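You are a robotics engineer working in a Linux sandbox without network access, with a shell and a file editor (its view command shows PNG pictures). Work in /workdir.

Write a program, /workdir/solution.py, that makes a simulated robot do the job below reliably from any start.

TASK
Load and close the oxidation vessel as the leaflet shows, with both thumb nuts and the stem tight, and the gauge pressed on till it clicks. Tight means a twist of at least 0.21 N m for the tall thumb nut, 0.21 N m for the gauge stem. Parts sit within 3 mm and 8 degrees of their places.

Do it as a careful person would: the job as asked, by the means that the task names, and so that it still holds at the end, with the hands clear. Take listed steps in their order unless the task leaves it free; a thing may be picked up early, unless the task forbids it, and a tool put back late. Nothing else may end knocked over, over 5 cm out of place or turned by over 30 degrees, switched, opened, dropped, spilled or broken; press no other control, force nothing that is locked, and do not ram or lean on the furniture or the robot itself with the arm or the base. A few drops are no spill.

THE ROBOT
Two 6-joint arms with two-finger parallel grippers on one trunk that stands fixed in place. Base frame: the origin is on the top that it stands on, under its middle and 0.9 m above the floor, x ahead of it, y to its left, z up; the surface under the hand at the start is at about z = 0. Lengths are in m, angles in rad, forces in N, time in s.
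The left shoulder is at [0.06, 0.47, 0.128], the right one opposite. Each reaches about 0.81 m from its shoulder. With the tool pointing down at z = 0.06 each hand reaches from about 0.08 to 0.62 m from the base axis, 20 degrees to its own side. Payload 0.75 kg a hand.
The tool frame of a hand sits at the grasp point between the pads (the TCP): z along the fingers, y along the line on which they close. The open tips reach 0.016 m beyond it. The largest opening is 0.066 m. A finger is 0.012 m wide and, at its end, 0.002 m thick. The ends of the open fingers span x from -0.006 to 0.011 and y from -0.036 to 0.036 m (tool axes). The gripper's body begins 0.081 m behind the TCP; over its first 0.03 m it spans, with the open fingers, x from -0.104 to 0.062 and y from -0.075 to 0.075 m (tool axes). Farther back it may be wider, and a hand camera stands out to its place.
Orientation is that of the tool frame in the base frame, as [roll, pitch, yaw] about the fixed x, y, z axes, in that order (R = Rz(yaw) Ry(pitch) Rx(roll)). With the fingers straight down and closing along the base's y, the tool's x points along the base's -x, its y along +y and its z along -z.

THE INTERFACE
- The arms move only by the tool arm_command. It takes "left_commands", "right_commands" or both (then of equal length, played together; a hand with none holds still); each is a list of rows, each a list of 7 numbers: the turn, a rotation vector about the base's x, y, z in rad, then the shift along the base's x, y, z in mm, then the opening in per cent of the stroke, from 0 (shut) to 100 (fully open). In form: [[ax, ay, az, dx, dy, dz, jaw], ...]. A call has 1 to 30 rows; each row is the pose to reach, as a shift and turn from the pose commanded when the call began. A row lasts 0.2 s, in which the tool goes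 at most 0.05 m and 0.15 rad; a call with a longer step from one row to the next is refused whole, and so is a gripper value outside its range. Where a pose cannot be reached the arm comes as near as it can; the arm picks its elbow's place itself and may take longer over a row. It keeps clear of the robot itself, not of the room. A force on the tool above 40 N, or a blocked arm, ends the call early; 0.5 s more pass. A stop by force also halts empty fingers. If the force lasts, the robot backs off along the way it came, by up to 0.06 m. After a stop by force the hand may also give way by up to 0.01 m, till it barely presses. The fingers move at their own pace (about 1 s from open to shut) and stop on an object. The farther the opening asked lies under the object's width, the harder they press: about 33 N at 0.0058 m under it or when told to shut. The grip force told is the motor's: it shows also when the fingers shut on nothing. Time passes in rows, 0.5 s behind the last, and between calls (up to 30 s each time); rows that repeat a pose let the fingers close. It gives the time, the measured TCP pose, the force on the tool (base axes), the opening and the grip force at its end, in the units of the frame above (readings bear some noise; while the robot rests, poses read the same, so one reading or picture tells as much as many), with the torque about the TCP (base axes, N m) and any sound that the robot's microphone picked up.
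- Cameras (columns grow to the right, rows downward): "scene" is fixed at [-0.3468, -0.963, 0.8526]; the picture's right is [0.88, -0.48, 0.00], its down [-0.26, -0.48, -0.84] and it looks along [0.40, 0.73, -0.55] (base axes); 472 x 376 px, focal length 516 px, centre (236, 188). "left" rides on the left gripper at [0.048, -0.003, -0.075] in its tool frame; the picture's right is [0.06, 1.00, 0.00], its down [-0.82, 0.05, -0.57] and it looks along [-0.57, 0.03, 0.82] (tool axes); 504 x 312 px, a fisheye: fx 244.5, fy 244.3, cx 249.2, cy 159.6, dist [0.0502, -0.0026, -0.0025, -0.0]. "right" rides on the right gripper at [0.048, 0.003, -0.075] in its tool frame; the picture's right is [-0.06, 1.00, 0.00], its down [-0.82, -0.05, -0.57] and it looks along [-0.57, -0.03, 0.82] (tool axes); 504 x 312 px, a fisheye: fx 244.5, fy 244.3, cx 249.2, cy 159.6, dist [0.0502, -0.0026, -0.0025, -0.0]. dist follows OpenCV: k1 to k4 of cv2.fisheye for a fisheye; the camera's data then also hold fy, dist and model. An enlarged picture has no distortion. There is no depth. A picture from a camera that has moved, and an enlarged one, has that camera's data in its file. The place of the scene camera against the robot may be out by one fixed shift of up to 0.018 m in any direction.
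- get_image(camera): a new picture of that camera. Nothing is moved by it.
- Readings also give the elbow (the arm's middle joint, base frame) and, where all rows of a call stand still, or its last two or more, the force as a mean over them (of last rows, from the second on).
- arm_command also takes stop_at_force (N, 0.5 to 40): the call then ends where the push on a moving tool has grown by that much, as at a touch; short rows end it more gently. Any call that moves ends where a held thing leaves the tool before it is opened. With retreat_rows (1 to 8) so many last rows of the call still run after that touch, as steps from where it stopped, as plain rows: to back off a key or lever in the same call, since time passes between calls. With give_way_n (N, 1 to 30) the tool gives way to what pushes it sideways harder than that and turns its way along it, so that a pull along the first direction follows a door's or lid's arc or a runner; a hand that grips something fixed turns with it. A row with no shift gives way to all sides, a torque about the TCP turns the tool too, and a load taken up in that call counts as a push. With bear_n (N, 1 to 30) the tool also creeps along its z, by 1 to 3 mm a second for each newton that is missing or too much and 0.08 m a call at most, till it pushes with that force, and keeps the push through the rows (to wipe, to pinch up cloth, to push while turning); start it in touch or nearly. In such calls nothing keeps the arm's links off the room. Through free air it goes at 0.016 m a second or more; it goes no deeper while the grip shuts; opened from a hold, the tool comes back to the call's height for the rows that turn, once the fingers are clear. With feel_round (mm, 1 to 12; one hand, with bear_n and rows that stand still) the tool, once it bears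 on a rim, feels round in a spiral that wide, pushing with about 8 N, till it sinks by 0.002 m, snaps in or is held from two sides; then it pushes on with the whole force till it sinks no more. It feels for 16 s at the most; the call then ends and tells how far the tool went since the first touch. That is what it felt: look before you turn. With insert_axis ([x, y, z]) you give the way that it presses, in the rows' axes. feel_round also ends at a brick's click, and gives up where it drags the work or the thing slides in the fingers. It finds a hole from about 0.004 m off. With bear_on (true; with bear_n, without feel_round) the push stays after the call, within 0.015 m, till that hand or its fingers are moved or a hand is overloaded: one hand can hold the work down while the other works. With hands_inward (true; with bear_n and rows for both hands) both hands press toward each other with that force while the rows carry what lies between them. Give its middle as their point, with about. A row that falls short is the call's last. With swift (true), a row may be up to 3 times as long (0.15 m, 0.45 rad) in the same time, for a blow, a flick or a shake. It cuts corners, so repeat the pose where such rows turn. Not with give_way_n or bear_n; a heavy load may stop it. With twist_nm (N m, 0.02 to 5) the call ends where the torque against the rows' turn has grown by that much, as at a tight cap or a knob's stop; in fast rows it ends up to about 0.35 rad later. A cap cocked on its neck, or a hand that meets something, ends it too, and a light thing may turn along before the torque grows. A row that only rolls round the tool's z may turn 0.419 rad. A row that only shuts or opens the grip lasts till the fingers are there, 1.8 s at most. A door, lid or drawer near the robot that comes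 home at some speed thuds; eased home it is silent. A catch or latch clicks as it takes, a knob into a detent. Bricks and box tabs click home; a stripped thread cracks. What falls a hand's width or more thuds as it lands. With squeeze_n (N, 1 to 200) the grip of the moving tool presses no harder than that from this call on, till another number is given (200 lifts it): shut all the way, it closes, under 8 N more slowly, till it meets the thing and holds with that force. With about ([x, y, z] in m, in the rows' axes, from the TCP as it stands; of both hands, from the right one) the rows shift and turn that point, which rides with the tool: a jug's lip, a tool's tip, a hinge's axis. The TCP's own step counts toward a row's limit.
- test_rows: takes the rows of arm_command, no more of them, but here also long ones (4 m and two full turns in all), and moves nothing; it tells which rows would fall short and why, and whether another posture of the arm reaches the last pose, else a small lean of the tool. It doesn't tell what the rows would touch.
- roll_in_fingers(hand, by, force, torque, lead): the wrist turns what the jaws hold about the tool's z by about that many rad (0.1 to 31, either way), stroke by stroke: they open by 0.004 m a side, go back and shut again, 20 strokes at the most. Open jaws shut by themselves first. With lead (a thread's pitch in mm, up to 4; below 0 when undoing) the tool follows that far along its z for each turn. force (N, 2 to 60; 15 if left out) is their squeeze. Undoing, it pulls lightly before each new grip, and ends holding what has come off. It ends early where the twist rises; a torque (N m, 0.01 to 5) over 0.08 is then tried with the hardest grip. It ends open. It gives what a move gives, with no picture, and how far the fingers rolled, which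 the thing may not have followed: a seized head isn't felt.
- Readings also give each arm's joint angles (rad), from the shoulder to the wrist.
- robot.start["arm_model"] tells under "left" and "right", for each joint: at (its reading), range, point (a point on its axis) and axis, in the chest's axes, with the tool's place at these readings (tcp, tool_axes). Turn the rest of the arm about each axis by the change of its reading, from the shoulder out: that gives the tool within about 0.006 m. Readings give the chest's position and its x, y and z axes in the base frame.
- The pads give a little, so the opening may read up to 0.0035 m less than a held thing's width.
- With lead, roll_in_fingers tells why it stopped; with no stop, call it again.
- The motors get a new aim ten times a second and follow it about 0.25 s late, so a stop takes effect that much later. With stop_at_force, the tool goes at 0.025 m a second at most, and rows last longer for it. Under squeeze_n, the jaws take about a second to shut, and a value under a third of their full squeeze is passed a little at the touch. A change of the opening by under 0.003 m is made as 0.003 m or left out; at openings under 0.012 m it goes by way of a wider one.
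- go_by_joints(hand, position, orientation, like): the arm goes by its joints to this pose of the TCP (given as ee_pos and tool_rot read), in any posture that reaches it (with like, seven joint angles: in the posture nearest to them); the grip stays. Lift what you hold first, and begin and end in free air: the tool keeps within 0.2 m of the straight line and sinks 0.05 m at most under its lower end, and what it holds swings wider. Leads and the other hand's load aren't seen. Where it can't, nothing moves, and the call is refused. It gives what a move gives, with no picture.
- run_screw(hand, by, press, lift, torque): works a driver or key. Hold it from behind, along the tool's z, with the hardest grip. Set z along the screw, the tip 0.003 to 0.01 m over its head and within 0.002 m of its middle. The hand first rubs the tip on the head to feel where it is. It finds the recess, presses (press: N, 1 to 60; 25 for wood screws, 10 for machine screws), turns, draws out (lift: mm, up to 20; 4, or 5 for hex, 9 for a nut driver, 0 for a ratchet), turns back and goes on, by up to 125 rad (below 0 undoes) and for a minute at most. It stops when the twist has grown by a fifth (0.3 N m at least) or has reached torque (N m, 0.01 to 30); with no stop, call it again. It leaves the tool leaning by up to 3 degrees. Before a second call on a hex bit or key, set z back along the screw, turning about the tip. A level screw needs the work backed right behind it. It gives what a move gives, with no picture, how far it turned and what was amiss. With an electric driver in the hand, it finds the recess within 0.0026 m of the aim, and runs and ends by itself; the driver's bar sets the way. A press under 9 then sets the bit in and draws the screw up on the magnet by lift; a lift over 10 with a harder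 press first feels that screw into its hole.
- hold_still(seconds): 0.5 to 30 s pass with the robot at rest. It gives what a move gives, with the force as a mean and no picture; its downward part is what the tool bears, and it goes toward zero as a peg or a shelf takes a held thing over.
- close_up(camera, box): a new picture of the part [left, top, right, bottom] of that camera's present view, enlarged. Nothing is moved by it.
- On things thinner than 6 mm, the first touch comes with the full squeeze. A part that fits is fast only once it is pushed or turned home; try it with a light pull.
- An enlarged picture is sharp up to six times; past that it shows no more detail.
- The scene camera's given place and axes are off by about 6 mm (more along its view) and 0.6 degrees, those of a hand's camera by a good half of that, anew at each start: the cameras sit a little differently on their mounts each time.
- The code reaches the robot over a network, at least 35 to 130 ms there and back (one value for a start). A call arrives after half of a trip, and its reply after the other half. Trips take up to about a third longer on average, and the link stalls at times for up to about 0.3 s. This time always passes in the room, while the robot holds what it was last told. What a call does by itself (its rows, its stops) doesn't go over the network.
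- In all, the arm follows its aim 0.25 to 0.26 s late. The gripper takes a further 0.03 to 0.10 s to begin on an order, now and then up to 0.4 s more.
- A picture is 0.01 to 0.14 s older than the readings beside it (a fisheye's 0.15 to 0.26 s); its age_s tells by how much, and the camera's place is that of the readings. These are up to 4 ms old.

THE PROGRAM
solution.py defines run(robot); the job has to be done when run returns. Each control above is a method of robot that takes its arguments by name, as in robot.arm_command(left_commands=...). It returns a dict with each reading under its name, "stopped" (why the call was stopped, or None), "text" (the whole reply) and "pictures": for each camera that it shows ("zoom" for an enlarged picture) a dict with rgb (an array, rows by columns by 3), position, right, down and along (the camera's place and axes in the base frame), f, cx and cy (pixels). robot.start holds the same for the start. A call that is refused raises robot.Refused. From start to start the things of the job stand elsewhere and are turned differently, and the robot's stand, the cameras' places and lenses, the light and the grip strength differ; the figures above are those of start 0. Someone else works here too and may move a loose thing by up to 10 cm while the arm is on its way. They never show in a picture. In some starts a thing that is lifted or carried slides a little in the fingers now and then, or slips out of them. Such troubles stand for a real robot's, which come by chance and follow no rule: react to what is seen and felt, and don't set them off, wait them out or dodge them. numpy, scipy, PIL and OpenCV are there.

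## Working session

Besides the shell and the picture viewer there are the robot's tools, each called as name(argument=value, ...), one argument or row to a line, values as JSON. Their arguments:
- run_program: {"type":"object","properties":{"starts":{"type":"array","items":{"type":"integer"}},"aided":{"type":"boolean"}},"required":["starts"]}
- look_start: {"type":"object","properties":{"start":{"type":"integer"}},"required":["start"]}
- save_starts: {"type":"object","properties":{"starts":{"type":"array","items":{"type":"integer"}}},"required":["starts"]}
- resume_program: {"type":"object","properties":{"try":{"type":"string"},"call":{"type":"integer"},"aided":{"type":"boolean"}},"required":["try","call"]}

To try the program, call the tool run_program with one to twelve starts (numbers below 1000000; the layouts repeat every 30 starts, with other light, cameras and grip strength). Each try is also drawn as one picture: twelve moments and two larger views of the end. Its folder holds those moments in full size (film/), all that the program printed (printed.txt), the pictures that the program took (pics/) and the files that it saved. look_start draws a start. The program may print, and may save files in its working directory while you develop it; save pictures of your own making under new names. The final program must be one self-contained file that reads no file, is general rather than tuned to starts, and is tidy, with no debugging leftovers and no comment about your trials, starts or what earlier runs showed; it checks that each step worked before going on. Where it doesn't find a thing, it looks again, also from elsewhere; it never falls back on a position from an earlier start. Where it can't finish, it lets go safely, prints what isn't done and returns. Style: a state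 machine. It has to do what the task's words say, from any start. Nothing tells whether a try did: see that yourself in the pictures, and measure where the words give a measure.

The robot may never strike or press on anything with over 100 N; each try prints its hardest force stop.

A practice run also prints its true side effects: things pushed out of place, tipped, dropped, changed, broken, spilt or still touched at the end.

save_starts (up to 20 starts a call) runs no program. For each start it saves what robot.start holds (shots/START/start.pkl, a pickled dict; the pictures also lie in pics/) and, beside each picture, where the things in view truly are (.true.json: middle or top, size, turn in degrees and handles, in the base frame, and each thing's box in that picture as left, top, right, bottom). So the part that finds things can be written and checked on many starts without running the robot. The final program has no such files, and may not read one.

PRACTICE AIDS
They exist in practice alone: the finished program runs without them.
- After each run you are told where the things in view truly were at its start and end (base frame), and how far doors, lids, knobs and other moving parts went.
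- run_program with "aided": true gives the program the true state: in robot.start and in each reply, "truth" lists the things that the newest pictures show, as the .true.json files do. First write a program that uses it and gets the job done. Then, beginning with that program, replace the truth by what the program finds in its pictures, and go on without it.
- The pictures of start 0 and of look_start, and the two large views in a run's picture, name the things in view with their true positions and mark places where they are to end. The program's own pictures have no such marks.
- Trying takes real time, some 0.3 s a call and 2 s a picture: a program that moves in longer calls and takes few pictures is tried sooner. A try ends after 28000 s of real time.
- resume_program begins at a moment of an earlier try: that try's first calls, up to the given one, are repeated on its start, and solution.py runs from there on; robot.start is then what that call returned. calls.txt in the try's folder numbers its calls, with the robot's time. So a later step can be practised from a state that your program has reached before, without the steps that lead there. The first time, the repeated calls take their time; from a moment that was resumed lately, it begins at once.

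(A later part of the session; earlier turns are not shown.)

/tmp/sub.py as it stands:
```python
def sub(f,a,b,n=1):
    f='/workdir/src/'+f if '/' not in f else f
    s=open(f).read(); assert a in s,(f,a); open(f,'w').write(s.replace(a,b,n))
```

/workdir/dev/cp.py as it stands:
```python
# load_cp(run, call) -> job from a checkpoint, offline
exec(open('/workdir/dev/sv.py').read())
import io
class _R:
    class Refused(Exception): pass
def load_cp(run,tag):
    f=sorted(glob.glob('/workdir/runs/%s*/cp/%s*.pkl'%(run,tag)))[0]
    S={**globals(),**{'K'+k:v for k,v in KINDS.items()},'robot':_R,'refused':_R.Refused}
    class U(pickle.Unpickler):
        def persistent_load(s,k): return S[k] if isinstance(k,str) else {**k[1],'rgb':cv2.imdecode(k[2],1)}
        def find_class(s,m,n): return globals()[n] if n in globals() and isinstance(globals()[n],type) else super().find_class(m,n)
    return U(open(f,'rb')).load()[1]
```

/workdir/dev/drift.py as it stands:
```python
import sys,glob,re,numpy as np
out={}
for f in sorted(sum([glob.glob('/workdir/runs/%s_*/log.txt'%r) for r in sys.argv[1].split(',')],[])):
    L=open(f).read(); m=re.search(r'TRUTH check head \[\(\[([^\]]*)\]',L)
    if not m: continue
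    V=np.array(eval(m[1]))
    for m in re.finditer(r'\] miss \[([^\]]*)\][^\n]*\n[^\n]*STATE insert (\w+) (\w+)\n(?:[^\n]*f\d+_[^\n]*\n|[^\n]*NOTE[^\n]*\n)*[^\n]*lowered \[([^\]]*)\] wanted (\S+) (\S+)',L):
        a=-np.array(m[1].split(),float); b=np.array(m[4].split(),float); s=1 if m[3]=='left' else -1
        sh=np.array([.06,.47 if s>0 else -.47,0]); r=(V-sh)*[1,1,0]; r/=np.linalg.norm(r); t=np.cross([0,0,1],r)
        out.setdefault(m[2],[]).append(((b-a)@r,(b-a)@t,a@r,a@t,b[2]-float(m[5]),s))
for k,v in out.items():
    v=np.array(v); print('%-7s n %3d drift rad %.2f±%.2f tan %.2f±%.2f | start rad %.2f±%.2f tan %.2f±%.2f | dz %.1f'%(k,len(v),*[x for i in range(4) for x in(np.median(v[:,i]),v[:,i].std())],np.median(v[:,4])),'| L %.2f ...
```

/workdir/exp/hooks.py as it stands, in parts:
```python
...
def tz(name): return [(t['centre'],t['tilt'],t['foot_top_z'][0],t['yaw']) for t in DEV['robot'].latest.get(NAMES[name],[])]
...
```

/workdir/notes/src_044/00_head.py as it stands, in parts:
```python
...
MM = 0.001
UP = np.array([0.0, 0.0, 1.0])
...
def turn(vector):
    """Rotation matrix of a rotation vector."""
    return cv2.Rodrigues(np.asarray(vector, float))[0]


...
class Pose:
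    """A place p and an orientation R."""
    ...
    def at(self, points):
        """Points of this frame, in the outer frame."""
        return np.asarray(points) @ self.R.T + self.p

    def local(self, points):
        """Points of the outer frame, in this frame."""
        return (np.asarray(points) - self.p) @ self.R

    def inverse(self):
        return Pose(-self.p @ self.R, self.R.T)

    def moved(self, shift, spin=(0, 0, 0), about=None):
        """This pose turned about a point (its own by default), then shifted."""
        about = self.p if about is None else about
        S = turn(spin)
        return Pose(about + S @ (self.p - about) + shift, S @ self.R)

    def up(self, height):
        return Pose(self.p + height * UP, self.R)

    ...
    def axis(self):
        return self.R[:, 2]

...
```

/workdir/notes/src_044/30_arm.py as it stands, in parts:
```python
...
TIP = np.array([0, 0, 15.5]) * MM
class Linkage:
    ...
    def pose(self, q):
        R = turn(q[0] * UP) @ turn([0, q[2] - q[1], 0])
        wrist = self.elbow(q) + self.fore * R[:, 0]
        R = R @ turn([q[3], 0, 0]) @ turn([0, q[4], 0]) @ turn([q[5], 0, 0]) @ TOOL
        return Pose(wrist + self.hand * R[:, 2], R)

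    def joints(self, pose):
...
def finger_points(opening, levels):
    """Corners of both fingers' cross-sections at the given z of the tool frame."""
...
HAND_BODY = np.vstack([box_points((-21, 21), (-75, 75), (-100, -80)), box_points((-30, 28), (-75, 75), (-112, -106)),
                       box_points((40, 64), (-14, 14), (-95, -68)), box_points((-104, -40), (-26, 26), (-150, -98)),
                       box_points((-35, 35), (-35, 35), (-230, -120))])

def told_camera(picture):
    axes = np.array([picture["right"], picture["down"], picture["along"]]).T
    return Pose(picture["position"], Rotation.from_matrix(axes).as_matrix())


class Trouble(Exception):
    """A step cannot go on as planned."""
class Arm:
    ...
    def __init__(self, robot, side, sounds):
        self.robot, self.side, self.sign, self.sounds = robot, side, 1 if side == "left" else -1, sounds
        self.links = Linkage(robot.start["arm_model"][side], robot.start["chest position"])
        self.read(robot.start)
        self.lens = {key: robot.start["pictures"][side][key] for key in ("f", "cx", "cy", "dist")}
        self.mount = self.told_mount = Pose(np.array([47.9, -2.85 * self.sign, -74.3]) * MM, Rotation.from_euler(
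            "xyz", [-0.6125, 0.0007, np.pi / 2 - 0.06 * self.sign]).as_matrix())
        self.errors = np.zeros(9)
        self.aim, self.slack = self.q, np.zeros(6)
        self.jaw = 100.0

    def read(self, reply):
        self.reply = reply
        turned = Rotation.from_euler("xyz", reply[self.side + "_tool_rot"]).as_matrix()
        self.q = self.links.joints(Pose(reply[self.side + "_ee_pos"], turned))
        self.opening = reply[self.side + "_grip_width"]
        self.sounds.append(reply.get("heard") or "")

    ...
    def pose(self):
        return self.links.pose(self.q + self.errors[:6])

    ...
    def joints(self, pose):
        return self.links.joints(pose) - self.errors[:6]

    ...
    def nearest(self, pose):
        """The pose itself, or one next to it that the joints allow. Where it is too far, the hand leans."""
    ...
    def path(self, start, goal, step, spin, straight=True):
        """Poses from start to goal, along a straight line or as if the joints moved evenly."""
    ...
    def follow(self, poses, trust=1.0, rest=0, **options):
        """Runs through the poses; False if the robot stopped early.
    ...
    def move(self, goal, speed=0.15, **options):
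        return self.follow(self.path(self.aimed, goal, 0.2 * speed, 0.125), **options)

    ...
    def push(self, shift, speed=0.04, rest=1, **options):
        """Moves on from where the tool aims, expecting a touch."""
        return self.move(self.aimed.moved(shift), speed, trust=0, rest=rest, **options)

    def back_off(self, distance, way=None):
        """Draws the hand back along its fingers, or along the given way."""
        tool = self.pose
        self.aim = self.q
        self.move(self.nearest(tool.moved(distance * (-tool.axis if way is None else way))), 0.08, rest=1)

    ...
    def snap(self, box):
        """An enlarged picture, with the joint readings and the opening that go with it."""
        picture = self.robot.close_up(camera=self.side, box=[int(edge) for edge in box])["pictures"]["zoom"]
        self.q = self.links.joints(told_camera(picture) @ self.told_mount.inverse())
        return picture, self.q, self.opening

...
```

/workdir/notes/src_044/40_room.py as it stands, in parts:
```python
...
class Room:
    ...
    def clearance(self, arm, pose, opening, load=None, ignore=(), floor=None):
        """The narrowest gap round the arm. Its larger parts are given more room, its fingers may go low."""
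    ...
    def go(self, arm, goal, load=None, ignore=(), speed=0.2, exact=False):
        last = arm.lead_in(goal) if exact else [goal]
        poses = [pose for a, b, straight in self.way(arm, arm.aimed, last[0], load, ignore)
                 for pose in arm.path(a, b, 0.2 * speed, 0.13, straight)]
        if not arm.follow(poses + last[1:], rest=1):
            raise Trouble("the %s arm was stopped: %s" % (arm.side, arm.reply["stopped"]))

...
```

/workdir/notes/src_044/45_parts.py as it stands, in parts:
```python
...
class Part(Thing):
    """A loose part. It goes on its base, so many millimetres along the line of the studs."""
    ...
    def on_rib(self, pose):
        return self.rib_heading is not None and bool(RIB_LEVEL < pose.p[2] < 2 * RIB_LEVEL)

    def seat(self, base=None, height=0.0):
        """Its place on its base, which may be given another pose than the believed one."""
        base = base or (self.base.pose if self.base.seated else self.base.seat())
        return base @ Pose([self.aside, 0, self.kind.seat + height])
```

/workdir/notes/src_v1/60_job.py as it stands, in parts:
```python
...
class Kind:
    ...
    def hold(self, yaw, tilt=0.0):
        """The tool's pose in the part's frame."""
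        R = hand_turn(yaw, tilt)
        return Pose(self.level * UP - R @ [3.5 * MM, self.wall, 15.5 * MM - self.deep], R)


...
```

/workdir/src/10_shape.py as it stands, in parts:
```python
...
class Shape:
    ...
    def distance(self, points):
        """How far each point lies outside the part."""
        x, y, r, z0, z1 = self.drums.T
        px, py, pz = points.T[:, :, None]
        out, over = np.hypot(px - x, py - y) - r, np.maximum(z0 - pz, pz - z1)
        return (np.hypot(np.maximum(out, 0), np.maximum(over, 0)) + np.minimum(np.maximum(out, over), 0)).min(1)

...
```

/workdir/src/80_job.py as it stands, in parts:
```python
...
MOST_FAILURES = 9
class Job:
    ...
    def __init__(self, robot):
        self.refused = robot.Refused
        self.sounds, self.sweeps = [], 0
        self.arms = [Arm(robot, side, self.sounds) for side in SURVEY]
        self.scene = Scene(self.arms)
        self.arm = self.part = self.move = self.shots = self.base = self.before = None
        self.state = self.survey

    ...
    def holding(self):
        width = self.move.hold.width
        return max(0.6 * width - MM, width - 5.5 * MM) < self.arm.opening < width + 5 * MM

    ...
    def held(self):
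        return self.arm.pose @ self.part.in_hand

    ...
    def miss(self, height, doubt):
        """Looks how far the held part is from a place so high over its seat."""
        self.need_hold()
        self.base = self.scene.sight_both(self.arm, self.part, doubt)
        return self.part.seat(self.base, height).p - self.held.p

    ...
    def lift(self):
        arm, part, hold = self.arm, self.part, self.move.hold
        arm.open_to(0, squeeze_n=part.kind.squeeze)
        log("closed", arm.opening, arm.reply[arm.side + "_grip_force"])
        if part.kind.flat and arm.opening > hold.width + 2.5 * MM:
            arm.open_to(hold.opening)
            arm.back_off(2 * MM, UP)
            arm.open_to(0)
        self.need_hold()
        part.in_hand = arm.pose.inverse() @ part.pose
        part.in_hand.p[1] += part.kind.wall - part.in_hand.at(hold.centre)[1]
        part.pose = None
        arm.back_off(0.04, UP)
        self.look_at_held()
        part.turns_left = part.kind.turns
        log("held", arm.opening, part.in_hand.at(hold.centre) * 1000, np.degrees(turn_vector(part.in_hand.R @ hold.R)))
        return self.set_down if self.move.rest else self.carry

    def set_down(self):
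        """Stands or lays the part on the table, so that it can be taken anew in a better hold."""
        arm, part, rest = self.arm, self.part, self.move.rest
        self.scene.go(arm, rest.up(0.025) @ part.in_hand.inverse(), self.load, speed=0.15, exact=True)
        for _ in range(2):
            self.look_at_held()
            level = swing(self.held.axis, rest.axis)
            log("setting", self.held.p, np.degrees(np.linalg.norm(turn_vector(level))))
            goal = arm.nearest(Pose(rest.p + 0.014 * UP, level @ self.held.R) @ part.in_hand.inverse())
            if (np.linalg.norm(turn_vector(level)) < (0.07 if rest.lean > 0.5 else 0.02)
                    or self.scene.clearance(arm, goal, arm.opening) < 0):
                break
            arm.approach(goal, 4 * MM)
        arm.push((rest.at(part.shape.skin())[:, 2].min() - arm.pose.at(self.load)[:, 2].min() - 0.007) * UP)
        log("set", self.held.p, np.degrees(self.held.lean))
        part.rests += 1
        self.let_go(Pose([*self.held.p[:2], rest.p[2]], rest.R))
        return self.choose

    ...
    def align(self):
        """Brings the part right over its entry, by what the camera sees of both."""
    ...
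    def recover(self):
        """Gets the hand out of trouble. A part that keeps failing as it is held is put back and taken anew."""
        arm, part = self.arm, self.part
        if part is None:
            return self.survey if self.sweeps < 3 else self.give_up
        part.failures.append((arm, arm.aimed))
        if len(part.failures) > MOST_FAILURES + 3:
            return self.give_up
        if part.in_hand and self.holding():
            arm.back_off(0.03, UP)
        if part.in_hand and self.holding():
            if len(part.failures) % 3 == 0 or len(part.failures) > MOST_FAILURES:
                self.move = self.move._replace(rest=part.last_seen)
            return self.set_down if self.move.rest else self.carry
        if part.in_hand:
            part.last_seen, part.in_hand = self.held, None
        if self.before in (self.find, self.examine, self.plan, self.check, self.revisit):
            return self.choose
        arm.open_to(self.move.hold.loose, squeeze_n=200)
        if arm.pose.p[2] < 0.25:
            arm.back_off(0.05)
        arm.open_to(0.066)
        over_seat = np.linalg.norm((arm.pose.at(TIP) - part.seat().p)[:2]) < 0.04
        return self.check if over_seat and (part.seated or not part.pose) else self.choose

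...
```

```bash
cd /workdir && export OMP_NUM_THREADS=1 OPENBLAS_NUM_THREADS=1 && python3 dev/drift.py 041,042,043,044,045 | tail -30; cat dev/mock.py; cat dev/t_refind.py; cat exp/e40.py
```

```text
liner   n  35 drift rad 0.11±0.68 tan 0.07±0.65 | start rad -0.03±0.51 tan -0.03±0.38 | dz -0.2 | L 0.16 0.02 R -0.49 0.25 corr -0.31 -0.63
coil    n  35 drift rad 0.52±0.77 tan 0.05±0.67 | start rad -0.04±0.33 tan 0.12±0.37 | dz 0.0 | L 0.53 0.08 R -0.56 -0.06 corr -0.05 -0.03
cover   n  34 drift rad 0.56±0.70 tan -0.06±0.69 | start rad 0.03±0.58 tan -0.17±0.39 | dz 0.8 | L 0.47 -0.06 R 1.02 -0.18 corr -0.43 -0.08
spring  n  35 drift rad 0.18±0.88 tan -0.35±0.96 | start rad 0.12±0.43 tan -0.03±0.35 | dz -1.0 | L 0.26 -0.35 R -0.18 0.23 corr -0.02 -0.23
ring    n  35 drift rad 0.34±0.52 tan -0.37±0.37 | start rad -0.10±0.28 tan 0.00±0.25 | dz 0.4 | L 0.34 -0.37 R nan nan corr 0.10 0.07
head    n  35 drift rad -0.18±0.48 tan -0.34±0.41 | start rad 0.02±0.33 tan -0.14±0.42 | dz 0.8 | L -0.07 -0.28 R -0.26 -0.34 corr -0.50 -0.24
washer  n  84 drift rad 0.26±0.59 tan -0.27±0.39 | start rad -0.09±0.33 tan -0.04±0.38 | dz 0.9 | L 0.27 -0.27 R 0.05 -0.24 corr -0.03 -0.31
nut     n  66 drift rad -0.15±0.56 tan 0.28±0.64 | start rad 0.10±0.35 tan 0.08±0.38 | dz -1.6 | L -0.22 0.17 R 0.01 0.35 corr -0.35 -0.60
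gasket  n  41 drift rad 0.21±0.48 tan -0.29±0.34 | start rad 0.01±0.26 tan 0.06±0.27 | dz 1.0 | L 0.18 -0.25 R 0.21 -0.31 corr -0.03 -0.47
stem    n  33 drift rad -0.20±0.35 tan 0.19±0.30 | start rad 0.15±0.34 tan 0.03±0.28 | dz 0.4 | L -0.07 0.24 R -0.35 0.07 corr -0.98 -0.96
gauge   n  40 drift rad 0.12±0.39 tan -0.17±0.46 | start rad -0.04±0.56 tan 0.04±0.39 | dz 2.1 | L 0.29 -0.19 R 0.06 -0.16 corr -0.60 -0.30
# whole state machine with ideal kinematics and stubbed vision: finds Python errors and planning dead ends
exec(open('/workdir/dev/sv.py').read())
import traceback
class Mock:
    class Refused(Exception): pass
    def __init__(s,S): s.start=S; s.r={k:v for k,v in S.items()}; s.r.update(stopped=None,text=''); s.t=0; s.calls=0; s.pics=0
    def pose(s,side): return Pose(s.r[side+'_ee_pos'],rpy(s.r[side+'_tool_rot']))
    def arm_command(s,left_commands=None,right_commands=None,**o):
        side='left' if left_commands else 'right'; rows=np.array(left_commands or right_commands); assert 1<=len(rows)<=30,len(rows)
        prev=np.zeros(7); P=s.pose(side)
        for row in rows:
            d=turn_vector(turn(row[:3])@turn(prev[:3]).T); roll=np.linalg.norm(np.cross(d,P.axis))<.01 and not row[3:6].any()
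            assert np.linalg.norm(row[3:6]-prev[3:6])<=50 and np.linalg.norm(d)<=(.419 if roll else .15),(row,prev); prev=row
        P=P.moved(rows[-1,3:6]*MM,rows[-1,:3]); s.t+=.65+.2*len(rows); s.calls+=1
        s.r=dict(s.r,stopped=None,heard='snap' if 'bear_n' in o else None); s.r[side+'_moment']=[0,0,.35 if s.job.part.turns_left<.05 else .06]; s.r[side+'_ee_pos']=P.p; s.r[side+'_tool_rot']=Rotation.from_matrix(P.R).as_euler('xyz')
        s.r[side+'_grip_width']=rows[-1,6]*.00066 if rows[-1,6] else s.job.move.hold.width
        return s.r
    def roll_in_fingers(s,hand,**k): s.t+=20; s.r[hand+'_grip_width']=.04; return dict(s.r,stopped='the twist at the wrist rose to the torque asked for')
    def close_up(s,camera,box):
        a=s.job.arms[camera=='right']; C=s.pose(camera)@a.told_mount; s.pics+=1; s.t+=.3
        return dict(pictures=dict(zoom=dict(rgb=np.zeros((504,504,3),np.uint8),position=C.p,right=C.R[:,0],down=C.R[:,1],along=C.R[:,2],f=600,cx=252,cy=252)))
def fit(view,shape,guesses,*a,**k): return Fit(guesses[0],.8,300)
def tz(n): return []
def likeness(*a): return 1
def headed(s,p,e): return p
def log(*a):
    if a[0]=='way': print('[way',job.state.__name__,job.part.name,a[1],']',end=' ')
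PLAY=PLAY*0; Arm.order=lambda s,q:q
for k in (range(int(sys.argv[1]),30,int(sys.argv[2])) if len(sys.argv)==3 else map(int,sys.argv[2:])):
    sc=load_found(k); t0=time.time(); r=Mock(pickle.load(open(calfile(k),'rb'))[1]); job=r.job=Job(r)
    S=job.scene; S.leaflet=sc.leaflet; S.vessel.pose=upright(sc.vessel.pose.p,np.pi/2)
    for a,b in zip(S.parts+S.boards,sc.parts+sc.boards): a.pose=a.last_seen=b.pose; a.rib_heading=getattr(b,'rib_heading',None)
    S.parts[5].pose=upright(S.parts[5].pose.p,np.radians(sc.truth[NAMES['head']][0]['yaw']))
    S.locate=lambda parts,*a,**k:[setattr(p,'pose',p.last_seen) for p in parts]
    S.seen=S.vessel.pose; job.state=job.choose; print('==',k,end=' ')
    try: job.run()
    except Exception: traceback.print_exc(limit=-3,file=sys.stdout)
    print('   sim %.0f s, %d moves, %d pics, cpu %.0f'%(r.t,r.calls,r.pics,time.time()-t0),flush=True)
# t_refind.py RUN cp side calls... : replays find's near looks
exec(open('/workdir/dev/cp.py').read())
def log(*a): print('  ',*a)
R=sorted(glob.glob('/workdir/runs/%s*'%sys.argv[1]))[-1]
C=[l.split()[0] for l in open(R+'/calls.txt') if 'close_up' in l]; F=sorted(glob.glob(R+'/pics/*_zoom.png'),key=lambda f:int(os.path.basename(f).split('_')[0])); M=dict(zip(C,F))
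job=load_cp(sys.argv[1],sys.argv[2]); arm=job.arms[sys.argv[3]=='right']; shots=[]
for n in sys.argv[4:]:
    p=json.load(open(M[n][:-3]+'json')); p['rgb']=cv2.imread(M[n])[:,:,::-1].copy()
    shots.append((arm,(p,arm.links.joints(told_camera(p)@arm.told_mount.inverse()),.066)))
    job.part.pose=None; t0=time.time(); job.scene.locate([job.part],shots,fallen=True,surer=.13); print(n,round(time.time()-t0,1),job.part.pose and (job.part.middle,np.degrees(job.part.pose.lean)))
def prepare(job):
    arm=job.arm; part=job.part; arm.read(arm.robot.start); arm.aim=arm.q; DEV['calls']=420
    def see(tag):
        pic=arm.snap(arm.box_round(part.seat().at(part.shape.skin()),.02))[0]; cv2.imwrite('s_%s.png'%tag,pic['rgb'][:,:,::-1])
        print(tag,[t for t in tz('nut') if t[0][1]>-.2],(arm.pose.at([0,0,.0115])*1000).round(1),round(arm.opening,4),arm.reply[arm.side+'_wrist_force'])
    see('0'); arm.open_to(job.move.hold.width+.009); see('1'); arm.spin(-STROKE-arm.q[5]); see('2')
    arm.push(-STROKE/np.pi*part.kind.thread/part.kind.turns*UP,rest=0); arm.open_to(0,squeeze_n=12); see('3')
    for k in range(4,8): arm.spin(1.29,.4,twist_nm=.15); see(str(k))
    job.state=None
numpy/_core/fromnumeric.py:3860: RuntimeWarning: Mean of empty slice.
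  return _methods._mean(a, axis=axis, dtype=dtype,
numpy/_core/_methods.py:136: RuntimeWarning: invalid value encountered in divide
  ret = um.true_divide(
```

```bash
cd /workdir && export OMP_NUM_THREADS=1 OPENBLAS_NUM_THREADS=1 && cp -r src notes/src_045 && cat > /tmp/ed.py <<'E'
exec(open('/tmp/sub.py').read())
sub('30_arm.py','''def told_camera(picture):
    axes = np.array([picture["right"], picture["down"], picture["along"]]).T
    return Pose(picture["position"], Rotation.from_matrix(axes).as_matrix())


''','')
sub('30_arm.py','''        self.mount = self.told_mount = Pose(np.array([47.9, -2.85 * self.sign, -74.3]) * MM, Rotation.from_euler(
            "xyz", [-0.6125, 0.0007, np.pi / 2 - 0.06 * self.sign]).as_matrix())
''','''        self.mount = Pose(np.array([47.9, -2.85 * self.sign, -74.3]) * MM,
                          Rotation.from_euler("xyz", [-0.6125, 0.0007, np.pi / 2 - 0.06 * self.sign]).as_matrix())
''')
sub('30_arm.py','''        self.q = self.links.joints(told_camera(picture) @ self.told_mount.inverse())
''','')
sub('80_job.py','''        self.arm = self.part = self.move = self.shots = self.base = self.before = None''','''        self.arm = self.part = self.move = self.rest = self.shots = self.base = self.before = None''')
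sub('80_job.py','''        return self.set_down if self.move.rest else self.carry

    def set_down''','''        self.rest = self.move.rest
        return self.set_down if self.rest else self.carry

    def set_down''')
sub('80_job.py','''        arm, part, rest = self.arm, self.part, self.move.rest
        self.scene.go(arm, rest.up(0.025) @ part.in_hand.inverse(), self.load, speed=0.15, exact=True)
''','''        arm, part, rest = self.arm, self.part, self.rest
        ignore = self.scene.boards * part.on_rib(rest)
        self.scene.go(arm, arm.nearest(rest.up(0.025) @ part.in_hand.inverse()), self.load, ignore, 0.15, exact=True)
''')
sub('80_job.py','''self.scene.clearance(arm, goal, arm.opening) < 0''','''self.scene.clearance(arm, goal, arm.opening, None, ignore) < 0''')
sub('80_job.py','''            if len(part.failures) % 3 == 0 or len(part.failures) > MOST_FAILURES:
                self.move = self.move._replace(rest=part.last_seen)
            return self.set_down if self.move.rest else self.carry
''','''            put_back = len(part.failures) % 3 == 0 or len(part.failures) > MOST_FAILURES
            self.rest = part.last_seen if put_back else self.move.rest
            return self.set_down if self.rest else self.carry
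''')
sub('/workdir/dev/mock.py','a.told_mount','a.mount')
E
python3 /tmp/ed.py; grep -n "told_camera" dev/*.py | head; cat > exp/e50.py <<'E'
def wriggle(arm, depth, radius, circles):
    start = arm.aimed
    arm.follow([start.moved(turn(2*np.pi*circles * t * UP)[:, 0] * radius * min(1, 6*t, 6*(1-t)) - depth * t * UP) for t in np.linspace(0, 1, 30)[1:]], trust=0, rest=1)
def prepare(job):
    arm=job.arm; part=job.part; kind=part.kind; arm.read(arm.robot.start); arm.aim=arm.q
    rng=np.random.default_rng(1); off=np.zeros(3); seat=Part.seat
    Part.seat=lambda s,*a,**k: seat(s,*a,**k).moved(off*(s is part))
    for n in range(24):
        mode=(0,1.5,2.5)[n%3]; a=(n//3)*2*np.pi*3/8
        try:
            off[:2]=1.1*MM*np.array([np.cos(a),np.sin(a)]); job.align(); off[:]=0
            m0=-job.miss(0,2*MM); arm.aim=arm.q
            entry=kind.entry-kind.seat; low=kind.drop+max(job.move.hold.at(TIP)[2] - part.in_hand.local(TIP)[2], 0)
            if mode:
                arm.push(-(m0[2]-entry-1.5*MM)*UP,rest=0)
                wriggle(arm,entry+1.5*MM-low,mode*MM,4)
            else: arm.push(-(m0[2]-low)*UP)
            m1=-job.miss(0,2*MM)
            print(n,mode,'start',(m0*1000).round(1),'end',(m1*1000).round(1),'low %.1f lean %.1f'%(low*1000,np.degrees(job.held.lean)),'IN' if m1[2]<low+2*MM else 'hangs',[t[2] for t in tz(part.name)])
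            arm.back_off(0.016,UP)
        except Trouble as e:
            print(n,e); off[:]=0
            if not job.holding(): break
            arm.back_off(0.016,UP)
    job.state=None
E
python3 dev/build.py exp/hooks.py runs/045_start140/cp/0327_insert_washer.pkl exp/e50.py; ls runs/045_start140
```

```text
dev/t_refind.py:9:    shots.append((arm,(p,arm.links.joints(told_camera(p)@arm.told_mount.inverse()),.066)))
calls.txt
cp
film
film.png
fits
log.txt
pics
printed.txt
solution.py
```

resume_program(
  try="045_start140",
  call=326,
  aided=true,
)

```text
start 140: the program ran to its end; ended at 1015 s after 251 calls; force stops 0; side effects: ox washer0 is still touched; picture: runs/047_start140/film.png
truly, at the start (base frame, m): glass liner middle [0.253, 0.3, 0.042], turned 155.0 degrees; copper coil middle [0.426, -0.019, 0.037], turned 133.0 degrees; white liner cover middle [0.514, 0.078, 0.009], turned -141.0 degrees; black seal ring middle [0.22, 0.215, 0.018], turned -90.0 degrees; steel vessel head middle [0.423, -0.342, 0.025], turned 93.0 degrees; steel washer middle [0.221, 0.145, 0.017], turned -90.0 degrees; steel washer middle [0.221, 0.095, 0.017], turned -90.0 degrees; copper gasket middle [0.259, -0.308, 0.017], turned -89.0 degrees; tall thumb nut middle [0.246, -0.082, 0.012], turned -68.0 degrees; tall thumb nut middle [0.16, -0.327, 0.014], turned 169.0 degrees; gauge stem middle [0.342, -0.18, 0.012], turned -73.0 degrees; pressure gauge middle [0.157, -0.231, 0.02], turned -25.0 degrees; leaflet middle [0.59, -0.218, 0.133], turned -87.0 degrees; rib board middle [0.22, 0.155, 0.008], turned -90.0 degrees; peg board middle [0.259, -0.296, 0.011], turned -89.0 degrees
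truly, at the end (base frame, m): glass liner middle [0.339, -0.03, 0.062], turned -115.0 degrees; copper coil middle [0.339, -0.03, 0.061], turned 139.0 degrees; black seal ring middle [0.338, -0.03, 0.09], turned 115.0 degrees; steel vessel head middle [0.339, -0.029, 0.117], turned -90.0 degrees; steel washer middle [0.337, -0.088, 0.115], turned -174.0 degrees; steel washer middle [0.339, 0.033, 0.101], turned 165.0 degrees; copper gasket middle [0.259, -0.308, 0.017], turned -89.0 degrees; tall thumb nut middle [0.246, -0.082, 0.012], turned -68.0 degrees; tall thumb nut middle [0.16, -0.327, 0.014], turned 169.0 degrees; gauge stem middle [0.342, -0.18, 0.012], turned -73.0 degrees; pressure gauge middle [0.157, -0.231, 0.02], turned -25.0 degrees; peg board middle [0.259, -0.296, 0.011], turned -89.0 degrees; leaflet middle [0.59, -0.218, 0.133], turned -87.0 degrees; rib board middle [0.221, 0.155, 0.008], turned -90.0 degrees; steel ball pot middle [0.357, -0.652, 0.016], turned -78.0 degrees; black ball cup middle [0.25, -0.65, 0.006], turned -90.0 degrees
0 0 start [ 1.  -0.5 16.7] end [ 1.2 -1.5  8.3] low 4.9 lean 5.5 hangs [0.107, 0.1]
1 1.5 start [ 1.3  0.1 14.9] end [ 0.1 -4.  12.5] low 4.3 lean 1.0 hangs [0.113, 0.1]
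2 2.5 start [ 1.2 -0.6 14.7] end [-0.3 -4.8 11.8] low 4.3 lean 1.2 hangs [0.112, 0.1]
3 0 start [-1.   0.6 15.3] end [-0.4 -2.7 13.5] low 4.3 lean 1.1 hangs [0.114, 0.1]
4 1.5 start [-0.4  0.7 16.3] end [-0.8 -2.7 13. ] low 4.4 lean 1.2 hangs [0.113, 0.1]
5 2.5 start [-0.5  1.  15.2] end [-2.  -2.8 13.1] low 4.3 lean 1.3 hangs [0.113, 0.1]
6 0 start [ 0.4 -1.  15.9] end [ 1.3 -3.5 11.6] low 4.4 lean 1.2 hangs [0.112, 0.1]
7 1.5 start [-0.3 -1.6 14.7] end [ 0.2 -4.8 11. ] low 4.4 lean 1.1 hangs [0.111, 0.1]
8 2.5 start [ 0.4 -1.2 15.2] end [ 0.2 -4.  11. ] low 4.4 lean 0.8 hangs [0.111, 0.1]
9 0 start [ 0.6  0.9 14. ] end [ 1.8 -1.5 12.5] low 4.4 lean 0.9 hangs [0.113, 0.1]
10 1.5 start [ 0.9  0.7 14.9] end [ 0.6 -2.7 11.7] low 4.3 lean 1.1 hangs [0.112, 0.1]
11 2.5 start [ 0.6  0.8 14.6] end [ 0.4 -1.3 12.4] low 4.3 lean 1.1 hangs [0.113, 0.1]
12 0 start [-0.9  0.2 13.7] end [ 0.1 -2.  12.1] low 4.3 lean 0.7 hangs [0.113, 0.1]
13 1.5 start [-1.4 -0.5 15.2] end [-1.2 -2.7 11.8] low 4.3 lean 0.9 hangs [0.112, 0.1]
14 2.5 start [-1.3 -0.2 15.9] end [-1.1 -2.7 11.9] low 4.3 lean 0.9 hangs [0.112, 0.1]
15 0 start [ 0.6 -1.1 13.4] end [ 0.7 -2.2  9. ] low 3.5 lean 0.8 hangs [0.109, 0.1]
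16 1.5 start [ 0.9 -0.8 14.8] end [ 0.9 -2.9  8.6] low 3.5 lean 0.4 hangs [0.109, 0.1]
17 2.5 start [ 0.8 -1.1 17.1] end [ 0.7 -2.   8.7] low 3.5 lean 0.6 hangs [0.109, 0.1]
18 0 start [ 0.1  0.7 18.8] end [ 0.9 -1.5  9.1] low 3.5 lean 0.9 hangs [0.11, 0.1]
19 1.5 start [ 0.2  0.6 14.5] end [-0.4 -1.9  8.8] low 3.5 lean 0.5 hangs [0.11, 0.1]
20 2.5 start [-0.2  1.  14.4] end [-0.3 -1.4 10.2] low 3.5 lean 1.0 hangs [0.111, 0.1]
21 0 start [-1.  -1.  14.6] end [-0.8 -3.1  9.5] low 3.5 lean 0.6 hangs [0.11, 0.1]
22 1.5 start [-0.9 -0.7 14. ] end [-0.2 -2.3  8.5] low 3.5 lean 0.3 hangs [0.109, 0.1]
23 2.5 start [-0.6 -0.9 16. ] end [ 0.3 -2.2  9.3] low 3.5 lean 1.0 hangs [0.11, 0.1]
```

View /workdir/runs/047_start140/film.png

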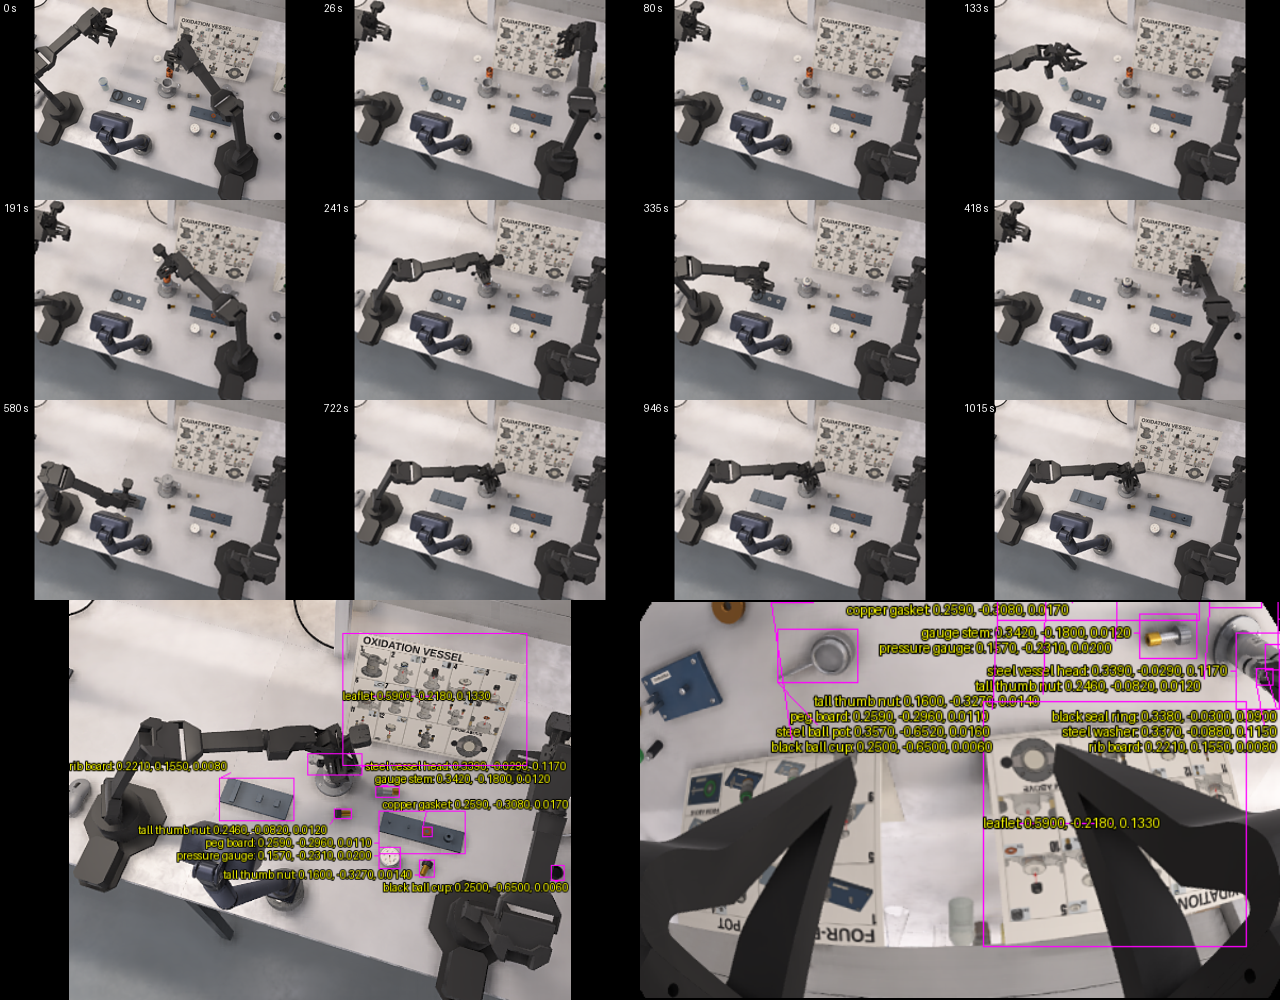

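```bash
cd /workdir; ls -la --time-style=full-iso runs/047_start140 runs/047_start140/film | head -40; ls runs | tail -3; grep -n "STOP\|big miss" runs/047_start140/log.txt | head
```

```text
runs/047_start140:
total 1568
drwxr-xr-x   6 agent agent    4096 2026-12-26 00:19:13.387914993 +0000 .
drwxr-xr-x 184 agent agent    4096 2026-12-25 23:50:49.695843134 +0000 ..
-rw-r--r--   1 agent agent   12982 1970-01-01 00:00:00.000000000 +0000 calls.txt
drwxr-xr-x   2 agent agent    4096 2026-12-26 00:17:45.043911267 +0000 cp
drwxr-xr-x   2 agent agent    4096 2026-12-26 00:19:13.355914992 +0000 film
-rw-r--r--   1 agent agent 1360662 1970-01-01 00:00:00.000000000 +0000 film.png
drwxr-xr-x   2 agent agent   12288 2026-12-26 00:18:24.515912932 +0000 fits
-rw-r--r--   1 agent agent   26133 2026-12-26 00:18:24.515912932 +0000 log.txt
drwxr-xr-x   2 agent agent   12288 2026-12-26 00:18:24.115337836 +0000 pics
-rw-r--r--   1 agent agent    2058 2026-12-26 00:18:24.521020896 +0000 printed.txt
-rw-r--r--   1 agent agent  143599 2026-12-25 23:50:49.699340406 +0000 solution.py

runs/047_start140/film:
total 2488
drwxr-xr-x 2 agent agent   4096 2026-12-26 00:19:13.355914992 +0000 .
drwxr-xr-x 6 agent agent   4096 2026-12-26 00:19:13.387914993 +0000 ..
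-rw-r--r-- 1 agent agent 250167 1970-01-01 00:00:00.000000000 +0000 00_0s.png
-rw-r--r-- 1 agent agent 203684 1970-01-01 00:00:00.000000000 +0000 01_26s.png
-rw-r--r-- 1 agent agent 203662 1970-01-01 00:00:00.000000000 +0000 02_80s.png
-rw-r--r-- 1 agent agent 206551 1970-01-01 00:00:00.000000000 +0000 03_133s.png
-rw-r--r-- 1 agent agent 203224 1970-01-01 00:00:00.000000000 +0000 04_191s.png
-rw-r--r-- 1 agent agent 204237 1970-01-01 00:00:00.000000000 +0000 05_241s.png
-rw-r--r-- 1 agent agent 202702 1970-01-01 00:00:00.000000000 +0000 06_335s.png
-rw-r--r-- 1 agent agent 200061 1970-01-01 00:00:00.000000000 +0000 07_418s.png
-rw-r--r-- 1 agent agent 200162 1970-01-01 00:00:00.000000000 +0000 08_580s.png
-rw-r--r-- 1 agent agent 200516 1970-01-01 00:00:00.000000000 +0000 09_722s.png
-rw-r--r-- 1 agent agent 201193 1970-01-01 00:00:00.000000000 +0000 10_946s.png
-rw-r--r-- 1 agent agent 242444 1970-01-01 00:00:00.000000000 +0000 11_1015s.png
045_start144
045_start145
047_start140
```

```bash
cd /workdir && export OMP_NUM_THREADS=1 OPENBLAS_NUM_THREADS=1 && cat > /tmp/c.py <<'E'
import sys,glob,os
exec(open('/workdir/dev/cp.py').read())
np.set_printoptions(precision=1,suppress=True,linewidth=200)
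def rep(run,tag):
    job=load_cp(run,tag); a=job.arm; p=job.part; sc=job.scene
    held=a.pose@p.in_hand
    tool=Pose(p.seat(height=.005).p,held.R)@p.in_hand.inverse()
    pts=np.vstack(finger_points(a.opening,np.arange(15.5,-62,-2.5))+[HAND_BODY])
    head=sc.parts[5]; d=head.shape.distance(head.pose.local(tool.at(pts)))
    k=d.argmin(); q=a.joints(tool)
    print(run,tag,a.side,'gap %.1f'%(d[k]*1000),'at',pts[k]*1000,'head frame',head.pose.local(tool.at(pts[k]))*1000,'axis',tool.axis.round(2),'head dir in tool',tool.local(head.pose.at([0,0,.04]))*1000,'clr %.1f'%(1000*sc.clearance(a,tool,a.opening+.01,None,[p,p.base])))
for run in ('045_start140','045_start138','045_start127','045_start141'):
  for f in sorted(glob.glob('/workdir/runs/%s/cp/*_insert_washer.pkl'%run)): rep(run,os.path.basename(f)[:-4])
E
python3 /tmp/c.py; ls runs/047_start140/pics | tail -5
```

```text
045_start140 0266_insert_washer left gap -1.1 at [ 8.6 -9.6 15.5] head frame [69.7  7.8  8.4] axis [ 0. -0. -1.] head dir in tool [-56.7  18.5 -14. ] clr 2.5
045_start140 0288_insert_washer left gap -2.1 at [ 8.6  9.6 15.5] head frame [-59.1  -9.4   6.7] axis [-0.  -0.5 -0.9] head dir in tool [ 42.9   0.1 -43. ] clr 2.5
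045_start140 0302_insert_washer left gap -2.5 at [ 8.6  9.6 15.5] head frame [-52.5  -1.    6.6] axis [ 0.7 -0.2 -0.7] head dir in tool [ -5.1  60.1 -18.3] clr -2.5
045_start140 0327_insert_washer left gap -2.7 at [ 8.6  9.2 15.5] head frame [-55.8  -6.8   6.8] axis [ 0.2 -0.4 -0.9] head dir in tool [ 36.9  31.1 -39. ] clr 0.5
045_start140 0335_insert_washer left gap -2.5 at [ 8.6  9.2 15.5] head frame [-55.6  -6.7   7. ] axis [ 0.2 -0.4 -0.9] head dir in tool [ 36.8  31.1 -38.8] clr 0.8
045_start140 0346_insert_washer left gap -2.4 at [ 8.6  9.2 15.5] head frame [-59.8  -9.    7.1] axis [-0.  -0.5 -0.9] head dir in tool [ 44.2  -0.  -42.7] clr 2.1
045_start140 0379_insert_washer right gap 1.0 at [  8.6 -11.6  15.5] head frame [-59.8 -11.6  10.5] axis [-0.1  0.5 -0.9] head dir in tool [-58.9 -13.5  20.2] clr 2.5
045_start138 0240_insert_washer left gap -1.2 at [ 8.6 -9.5 15.5] head frame [66.2 10.   8.3] axis [ 0. -0. -1.] head dir in tool [-59.6  -7.  -13.2] clr 2.5
045_start138 0268_insert_washer left gap -0.8 at [ 8.6 -9.5 15.5] head frame [-55.4   8.4   8.7] axis [-0. -0. -1.] head dir in tool [ 63.9 -12.1 -16.9] clr 2.5
045_start138 0292_insert_washer left gap -2.2 at [ 8.6 -9.5 15.5] head frame [-60.    9.6   7.3] axis [ 0.  -0.4 -0.9] head dir in tool [ 48.6   3.2 -39.2] clr 2.6
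045_start138 0302_insert_washer left gap -2.6 at [ 8.6  9.5 15.5] head frame [-58.8   8.9   6.9] axis [ 0.3  0.6 -0.8] head dir in tool [-55.9  27.5  27.8] clr 2.0
045_start127 0272_insert_washer left gap -1.0 at [ 3.8 -9.5 15.5] head frame [59.8  9.5  8.5] axis [ 0. -0. -1.] head dir in tool [-56.9 -19.9 -14. ] clr 2.5
045_start127 0292_insert_washer left gap 0.1 at [ 8.6 -9.5 15.5] head frame [-58.8   9.9   9.6] axis [ 0.  -0.3 -1. ] head dir in tool [ 56.3   4.1 -29.5] clr 2.9
045_start141 0263_insert_washer left gap -1.3 at [ 8.6  9.3 15.5] head frame [58.3 -8.6  8.2] axis [-0.3 -0.4 -0.9] head dir in tool [-49.4  42.7  12.3] clr 1.6
045_start141 0286_insert_washer left gap -0.3 at [ 8.6 -9.3 15.5] head frame [-58.1  10.1   9.2] axis [ 0.  -0.3 -1. ] head dir in tool [ 55.6   4.5 -29.6] clr 2.1
623_zoom.png
624_zoom.json
624_zoom.png
627_zoom.json
627_zoom.png
```

```bash
cd /workdir && export OMP_NUM_THREADS=1 && sed -n 1,75p runs/047_start140/log.txt | cut -c1-140 | grep -v approach; python3 - <<'E'
import cv2,glob,os,numpy as np
F=sorted(glob.glob('/workdir/runs/047_start140/pics/*_zoom.png'),key=lambda f:int(os.path.basename(f).split('_')[0]))
print([os.path.basename(f) for f in F[:20]])
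ims=[cv2.resize(cv2.imread(f),(420,420)) for f in F[2:10]]
s=cv2.imread('/workdir/runs/047_start140/film/09_722s.png'); print(s.shape)
s=cv2.resize(s[80:220,220:360],(420,420),interpolation=cv2.INTER_CUBIC); ims.append(s)
cv2.imwrite('/workdir/view/m.png',np.vstack([np.hstack(ims[i:i+3]) for i in (0,3,6)]))
E
```

```text
[327 592] STATE align washer left
[328 592]   f001_WASHER q 0.83 n 130 p [337.6 -94.9 109.3] d [ 0.  -0.1 -0. ] lean 0.2
[328 592]   f002_mix q 0.67 n 299 p [337.6 -32.4  -1.3] d [ 0.2 -0.  -0.1] lean 0.4
[328 592] miss [ 1.22 -0.12  4.04] [-0.02 -0.19 -0.  ]
[330 595]   f003_WASHER q 0.83 n 134 p [338.9 -95.3 115.2] d [ 0. -0. -0.] lean 0.1
[330 595]   f004_mix q 0.66 n 333 p [337.6 -32.3  -1.4] d [ 0.   0.1 -0. ] lean 0.4
[330 595] miss [ 0.07  0.4  -1.92] [ 0.02 -0.06 -0.  ]
[331 595]   f005_WASHER q 0.83 n 132 p [338.9 -95.4 115.2] d [ 0.  -0.1 -0. ] lean 0.1
[331 595]   f006_mix q 0.67 n 332 p [337.6 -32.4  -1.2] d [ 0.  -0.1  0.1] lean 0.4
[333 597]   f007_WASHER q 0.42 n 108 p [338.8 -96.  105.8] d [-0.3  0.5 -0.6] lean 0.6
[333 597]   f008_WASHER q 0.80 n 110 p [339.  -96.3 106.5] d [-0.   0.2  0. ] lean 5.5
[333 597]   f009_mix q 0.71 n 271 p [337.6 -32.2  -1.4] d [-0.   0.1 -0.2] lean 0.5
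[334 599] STATE align washer left
[335 599]   f010_WASHER q 0.86 n 131 p [337.2 -93.6 112.8] d [ 0.1 -0.1 -0.1] lean 7.9
[335 599]   f011_mix q 0.66 n 310 p [337.8 -32.4  -0.5] d [-0.  -0.1  0.9] lean 0.3
[335 599] miss [ 1.36 -1.41  1.33] [-6.56 -4.44 -0.  ]
[337 602]   f012_WASHER q 0.82 n 125 p [339.1 -95.3 116. ] d [-0.   0.1  0. ] lean 0.2
[337 602]   f013_mix q 0.67 n 377 p [337.8 -31.9  -1.4] d [-0.1  0.4 -0.9] lean 0.4
[337 602] miss [-0.79  0.69 -2.79] [0.14 0.19 0.  ]
[340 608]   f014_WASHER q 0.83 n 122 p [338.7 -94.6 113.3] d [ 0. -0. -0.] lean 0.1
[340 608]   f015_mix q 0.66 n 349 p [337.8 -32.   -1.4] d [ 0.1 -0.1 -0. ] lean 0.4
[340 608] miss [-0.24 -0.12 -0.08] [ 0.11  0.06 -0.  ]
[341 608]   f016_WASHER q 0.85 n 122 p [338.7 -94.6 113.3] d [-0.  0.  0.] lean 0.1
[341 608]   f017_mix q 0.68 n 344 p [337.8 -32.1  -1.3] d [ 0.  -0.1  0.1] lean 0.3
[344 617]   f018_WASHER q 0.81 n 113 p [337.3 -98.2 110.8] d [-0.  0. -0.] lean 1.0
[344 617]   f019_mix q 0.69 n 346 p [337.4 -31.6  -1.4] d [-0.4  0.5 -0.1] lean 0.3
[345 618] STATE align washer left
[346 618]   f020_WASHER q 0.84 n 126 p [333.9 -94.4 112.6] d [-0.1  0.1  0.1] lean 0.9
[346 618]   f021_mix q 0.58 n 354 p [336.9 -31.6  -1.4] d [-0.5  0.2 -0. ] lean 0.3
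[346 618] miss [4.04 0.44 0.88] [-0.79 -0.52 -0.  ]
[349 624]   f022_WASHER q 0.84 n 122 p [337.5 -94.5 112.5] d [-0. -0.  0.] lean 0.1
[349 624]   f023_mix q 0.56 n 342 p [337.2 -31.6  -1.4] d [ 0.3 -0.  -0. ] lean 0.2
[349 624] miss [0.58 0.57 0.95] [-0.01  0.1  -0.  ]
[353 634]   f024_WASHER q 0.84 n 124 p [338.1 -94.4 113. ] d [ 0.  0. -0.] lean 0.2
[353 634]   f025_mix q 0.56 n 352 p [336.9 -31.2  -1.2] d [-0.2  0.3  0.2] lean 0.3
[353 634] miss [-0.3   0.68  0.47] [-0.19 -0.09 -0.  ]
[355 637]   f026_WASHER q 0.84 n 124 p [337.8 -94.2 113.4] d [-0.  0.  0.] lean 0.3
[355 637]   f027_mix q 0.56 n 350 p [336.7 -31.2  -1.1] d [-0.  -0.1  0.1] lean 0.5
[355 637] miss [0.02 0.41 0.15] [0.23 0.09 0.  ]
[356 637]   f028_WASHER q 0.85 n 122 p [337.8 -94.2 113.4] d [-0. -0. -0.] lean 0.3
[356 637]   f029_mix q 0.60 n 346 p [336.7 -31.1  -0.9] d [0.  0.1 0.2] lean 0.5
[359 645]   f030_WASHER q 0.83 n 114 p [336.6 -97.7 110.3] d [ 0.  0. -0.] lean 1.2
[359 645]   f031_mix q 0.69 n 340 p [336.8 -30.4  -1.2] d [-0.   0.8 -0.3] lean 0.4
[360 647] STATE align washer left
[361 647]   f032_WASHER q 0.83 n 126 p [333.3 -93.4 112.7] d [-0. -0.  0.] lean 0.7
[361 647]   f033_mix q 0.67 n 344 p [336.6 -30.3  -1. ] d [-0.3  0.   0.2] lean 0.4
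[361 647] miss [2.62 1.21 0.89] [-0.67 -0.24  0.  ]
[364 653]   f034_WASHER q 0.83 n 125 p [336.  -92.  113.8] d [ 0.  0. -0.] lean 0.2
[364 653]   f035_mix q 0.69 n 333 p [336.7 -30.1  -1.2] d [ 0.2  0.2 -0.2] lean 0.4
[364 653] miss [ 0.27 -0.   -0.36] [-0.01 -0.16  0.  ]
[365 653]   f036_WASHER q 0.84 n 126 p [336.  -91.9 113.8] d [-0.  0.  0.] lean 0.2
[365 653]   f037_mix q 0.68 n 330 p [336.7 -29.9  -1.1] d [-0.   0.1  0.1] lean 0.5
[367 655]   f038_WASHER q 0.83 n 121 p [336.3 -95.5 111.7] d [0. 0. 0.] lean 1.1
[367 655]   f039_mix q 0.68 n 341 p [336.5 -30.2  -1.4] d [-0.1 -0.3 -0.3] lean 0.4
[368 657] STATE align washer left
[369 657]   f040_WASHER q 0.84 n 131 p [332.7 -92.3 113.6] d [-0.  0.  0.] lean 0.8
[369 657]   f041_mix q 0.68 n 350 p [336.7 -30.3  -1.2] d [ 0.1 -0.1  0.2] lean 0.4
[369 657] miss [ 3.33  0.14 -0.14] [-0.54 -0.6   0.  ]
[372 663]   f042_WASHER q 0.84 n 126 p [336.6 -92.4 114.7] d [-0. -0. -0.] lean 0.2
[372 663]   f043_mix q 0.69 n 362 p [336.8 -30.3  -1.3] d [ 0.1 -0.  -0.1] lean 0.4
[372 663] miss [-0.47  0.26 -1.36] [-0.09  0.14 -0.  ]
['368_zoom.png', '370_zoom.png', '371_zoom.png', '373_zoom.png', '375_zoom.png', '377_zoom.png', '380_zoom.png', '381_zoom.png', '385_zoom.png', '387_zoom.png', '390_zoom.png', '394_zoom.png', '396_zoom.png', '397_zoom.png', '401_zoom.png', '403_zoom.png', '406_zoom.png', '407_zoom.png', '409_zoom.png', '411_zoom.png']
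(400, 640, 3)
```

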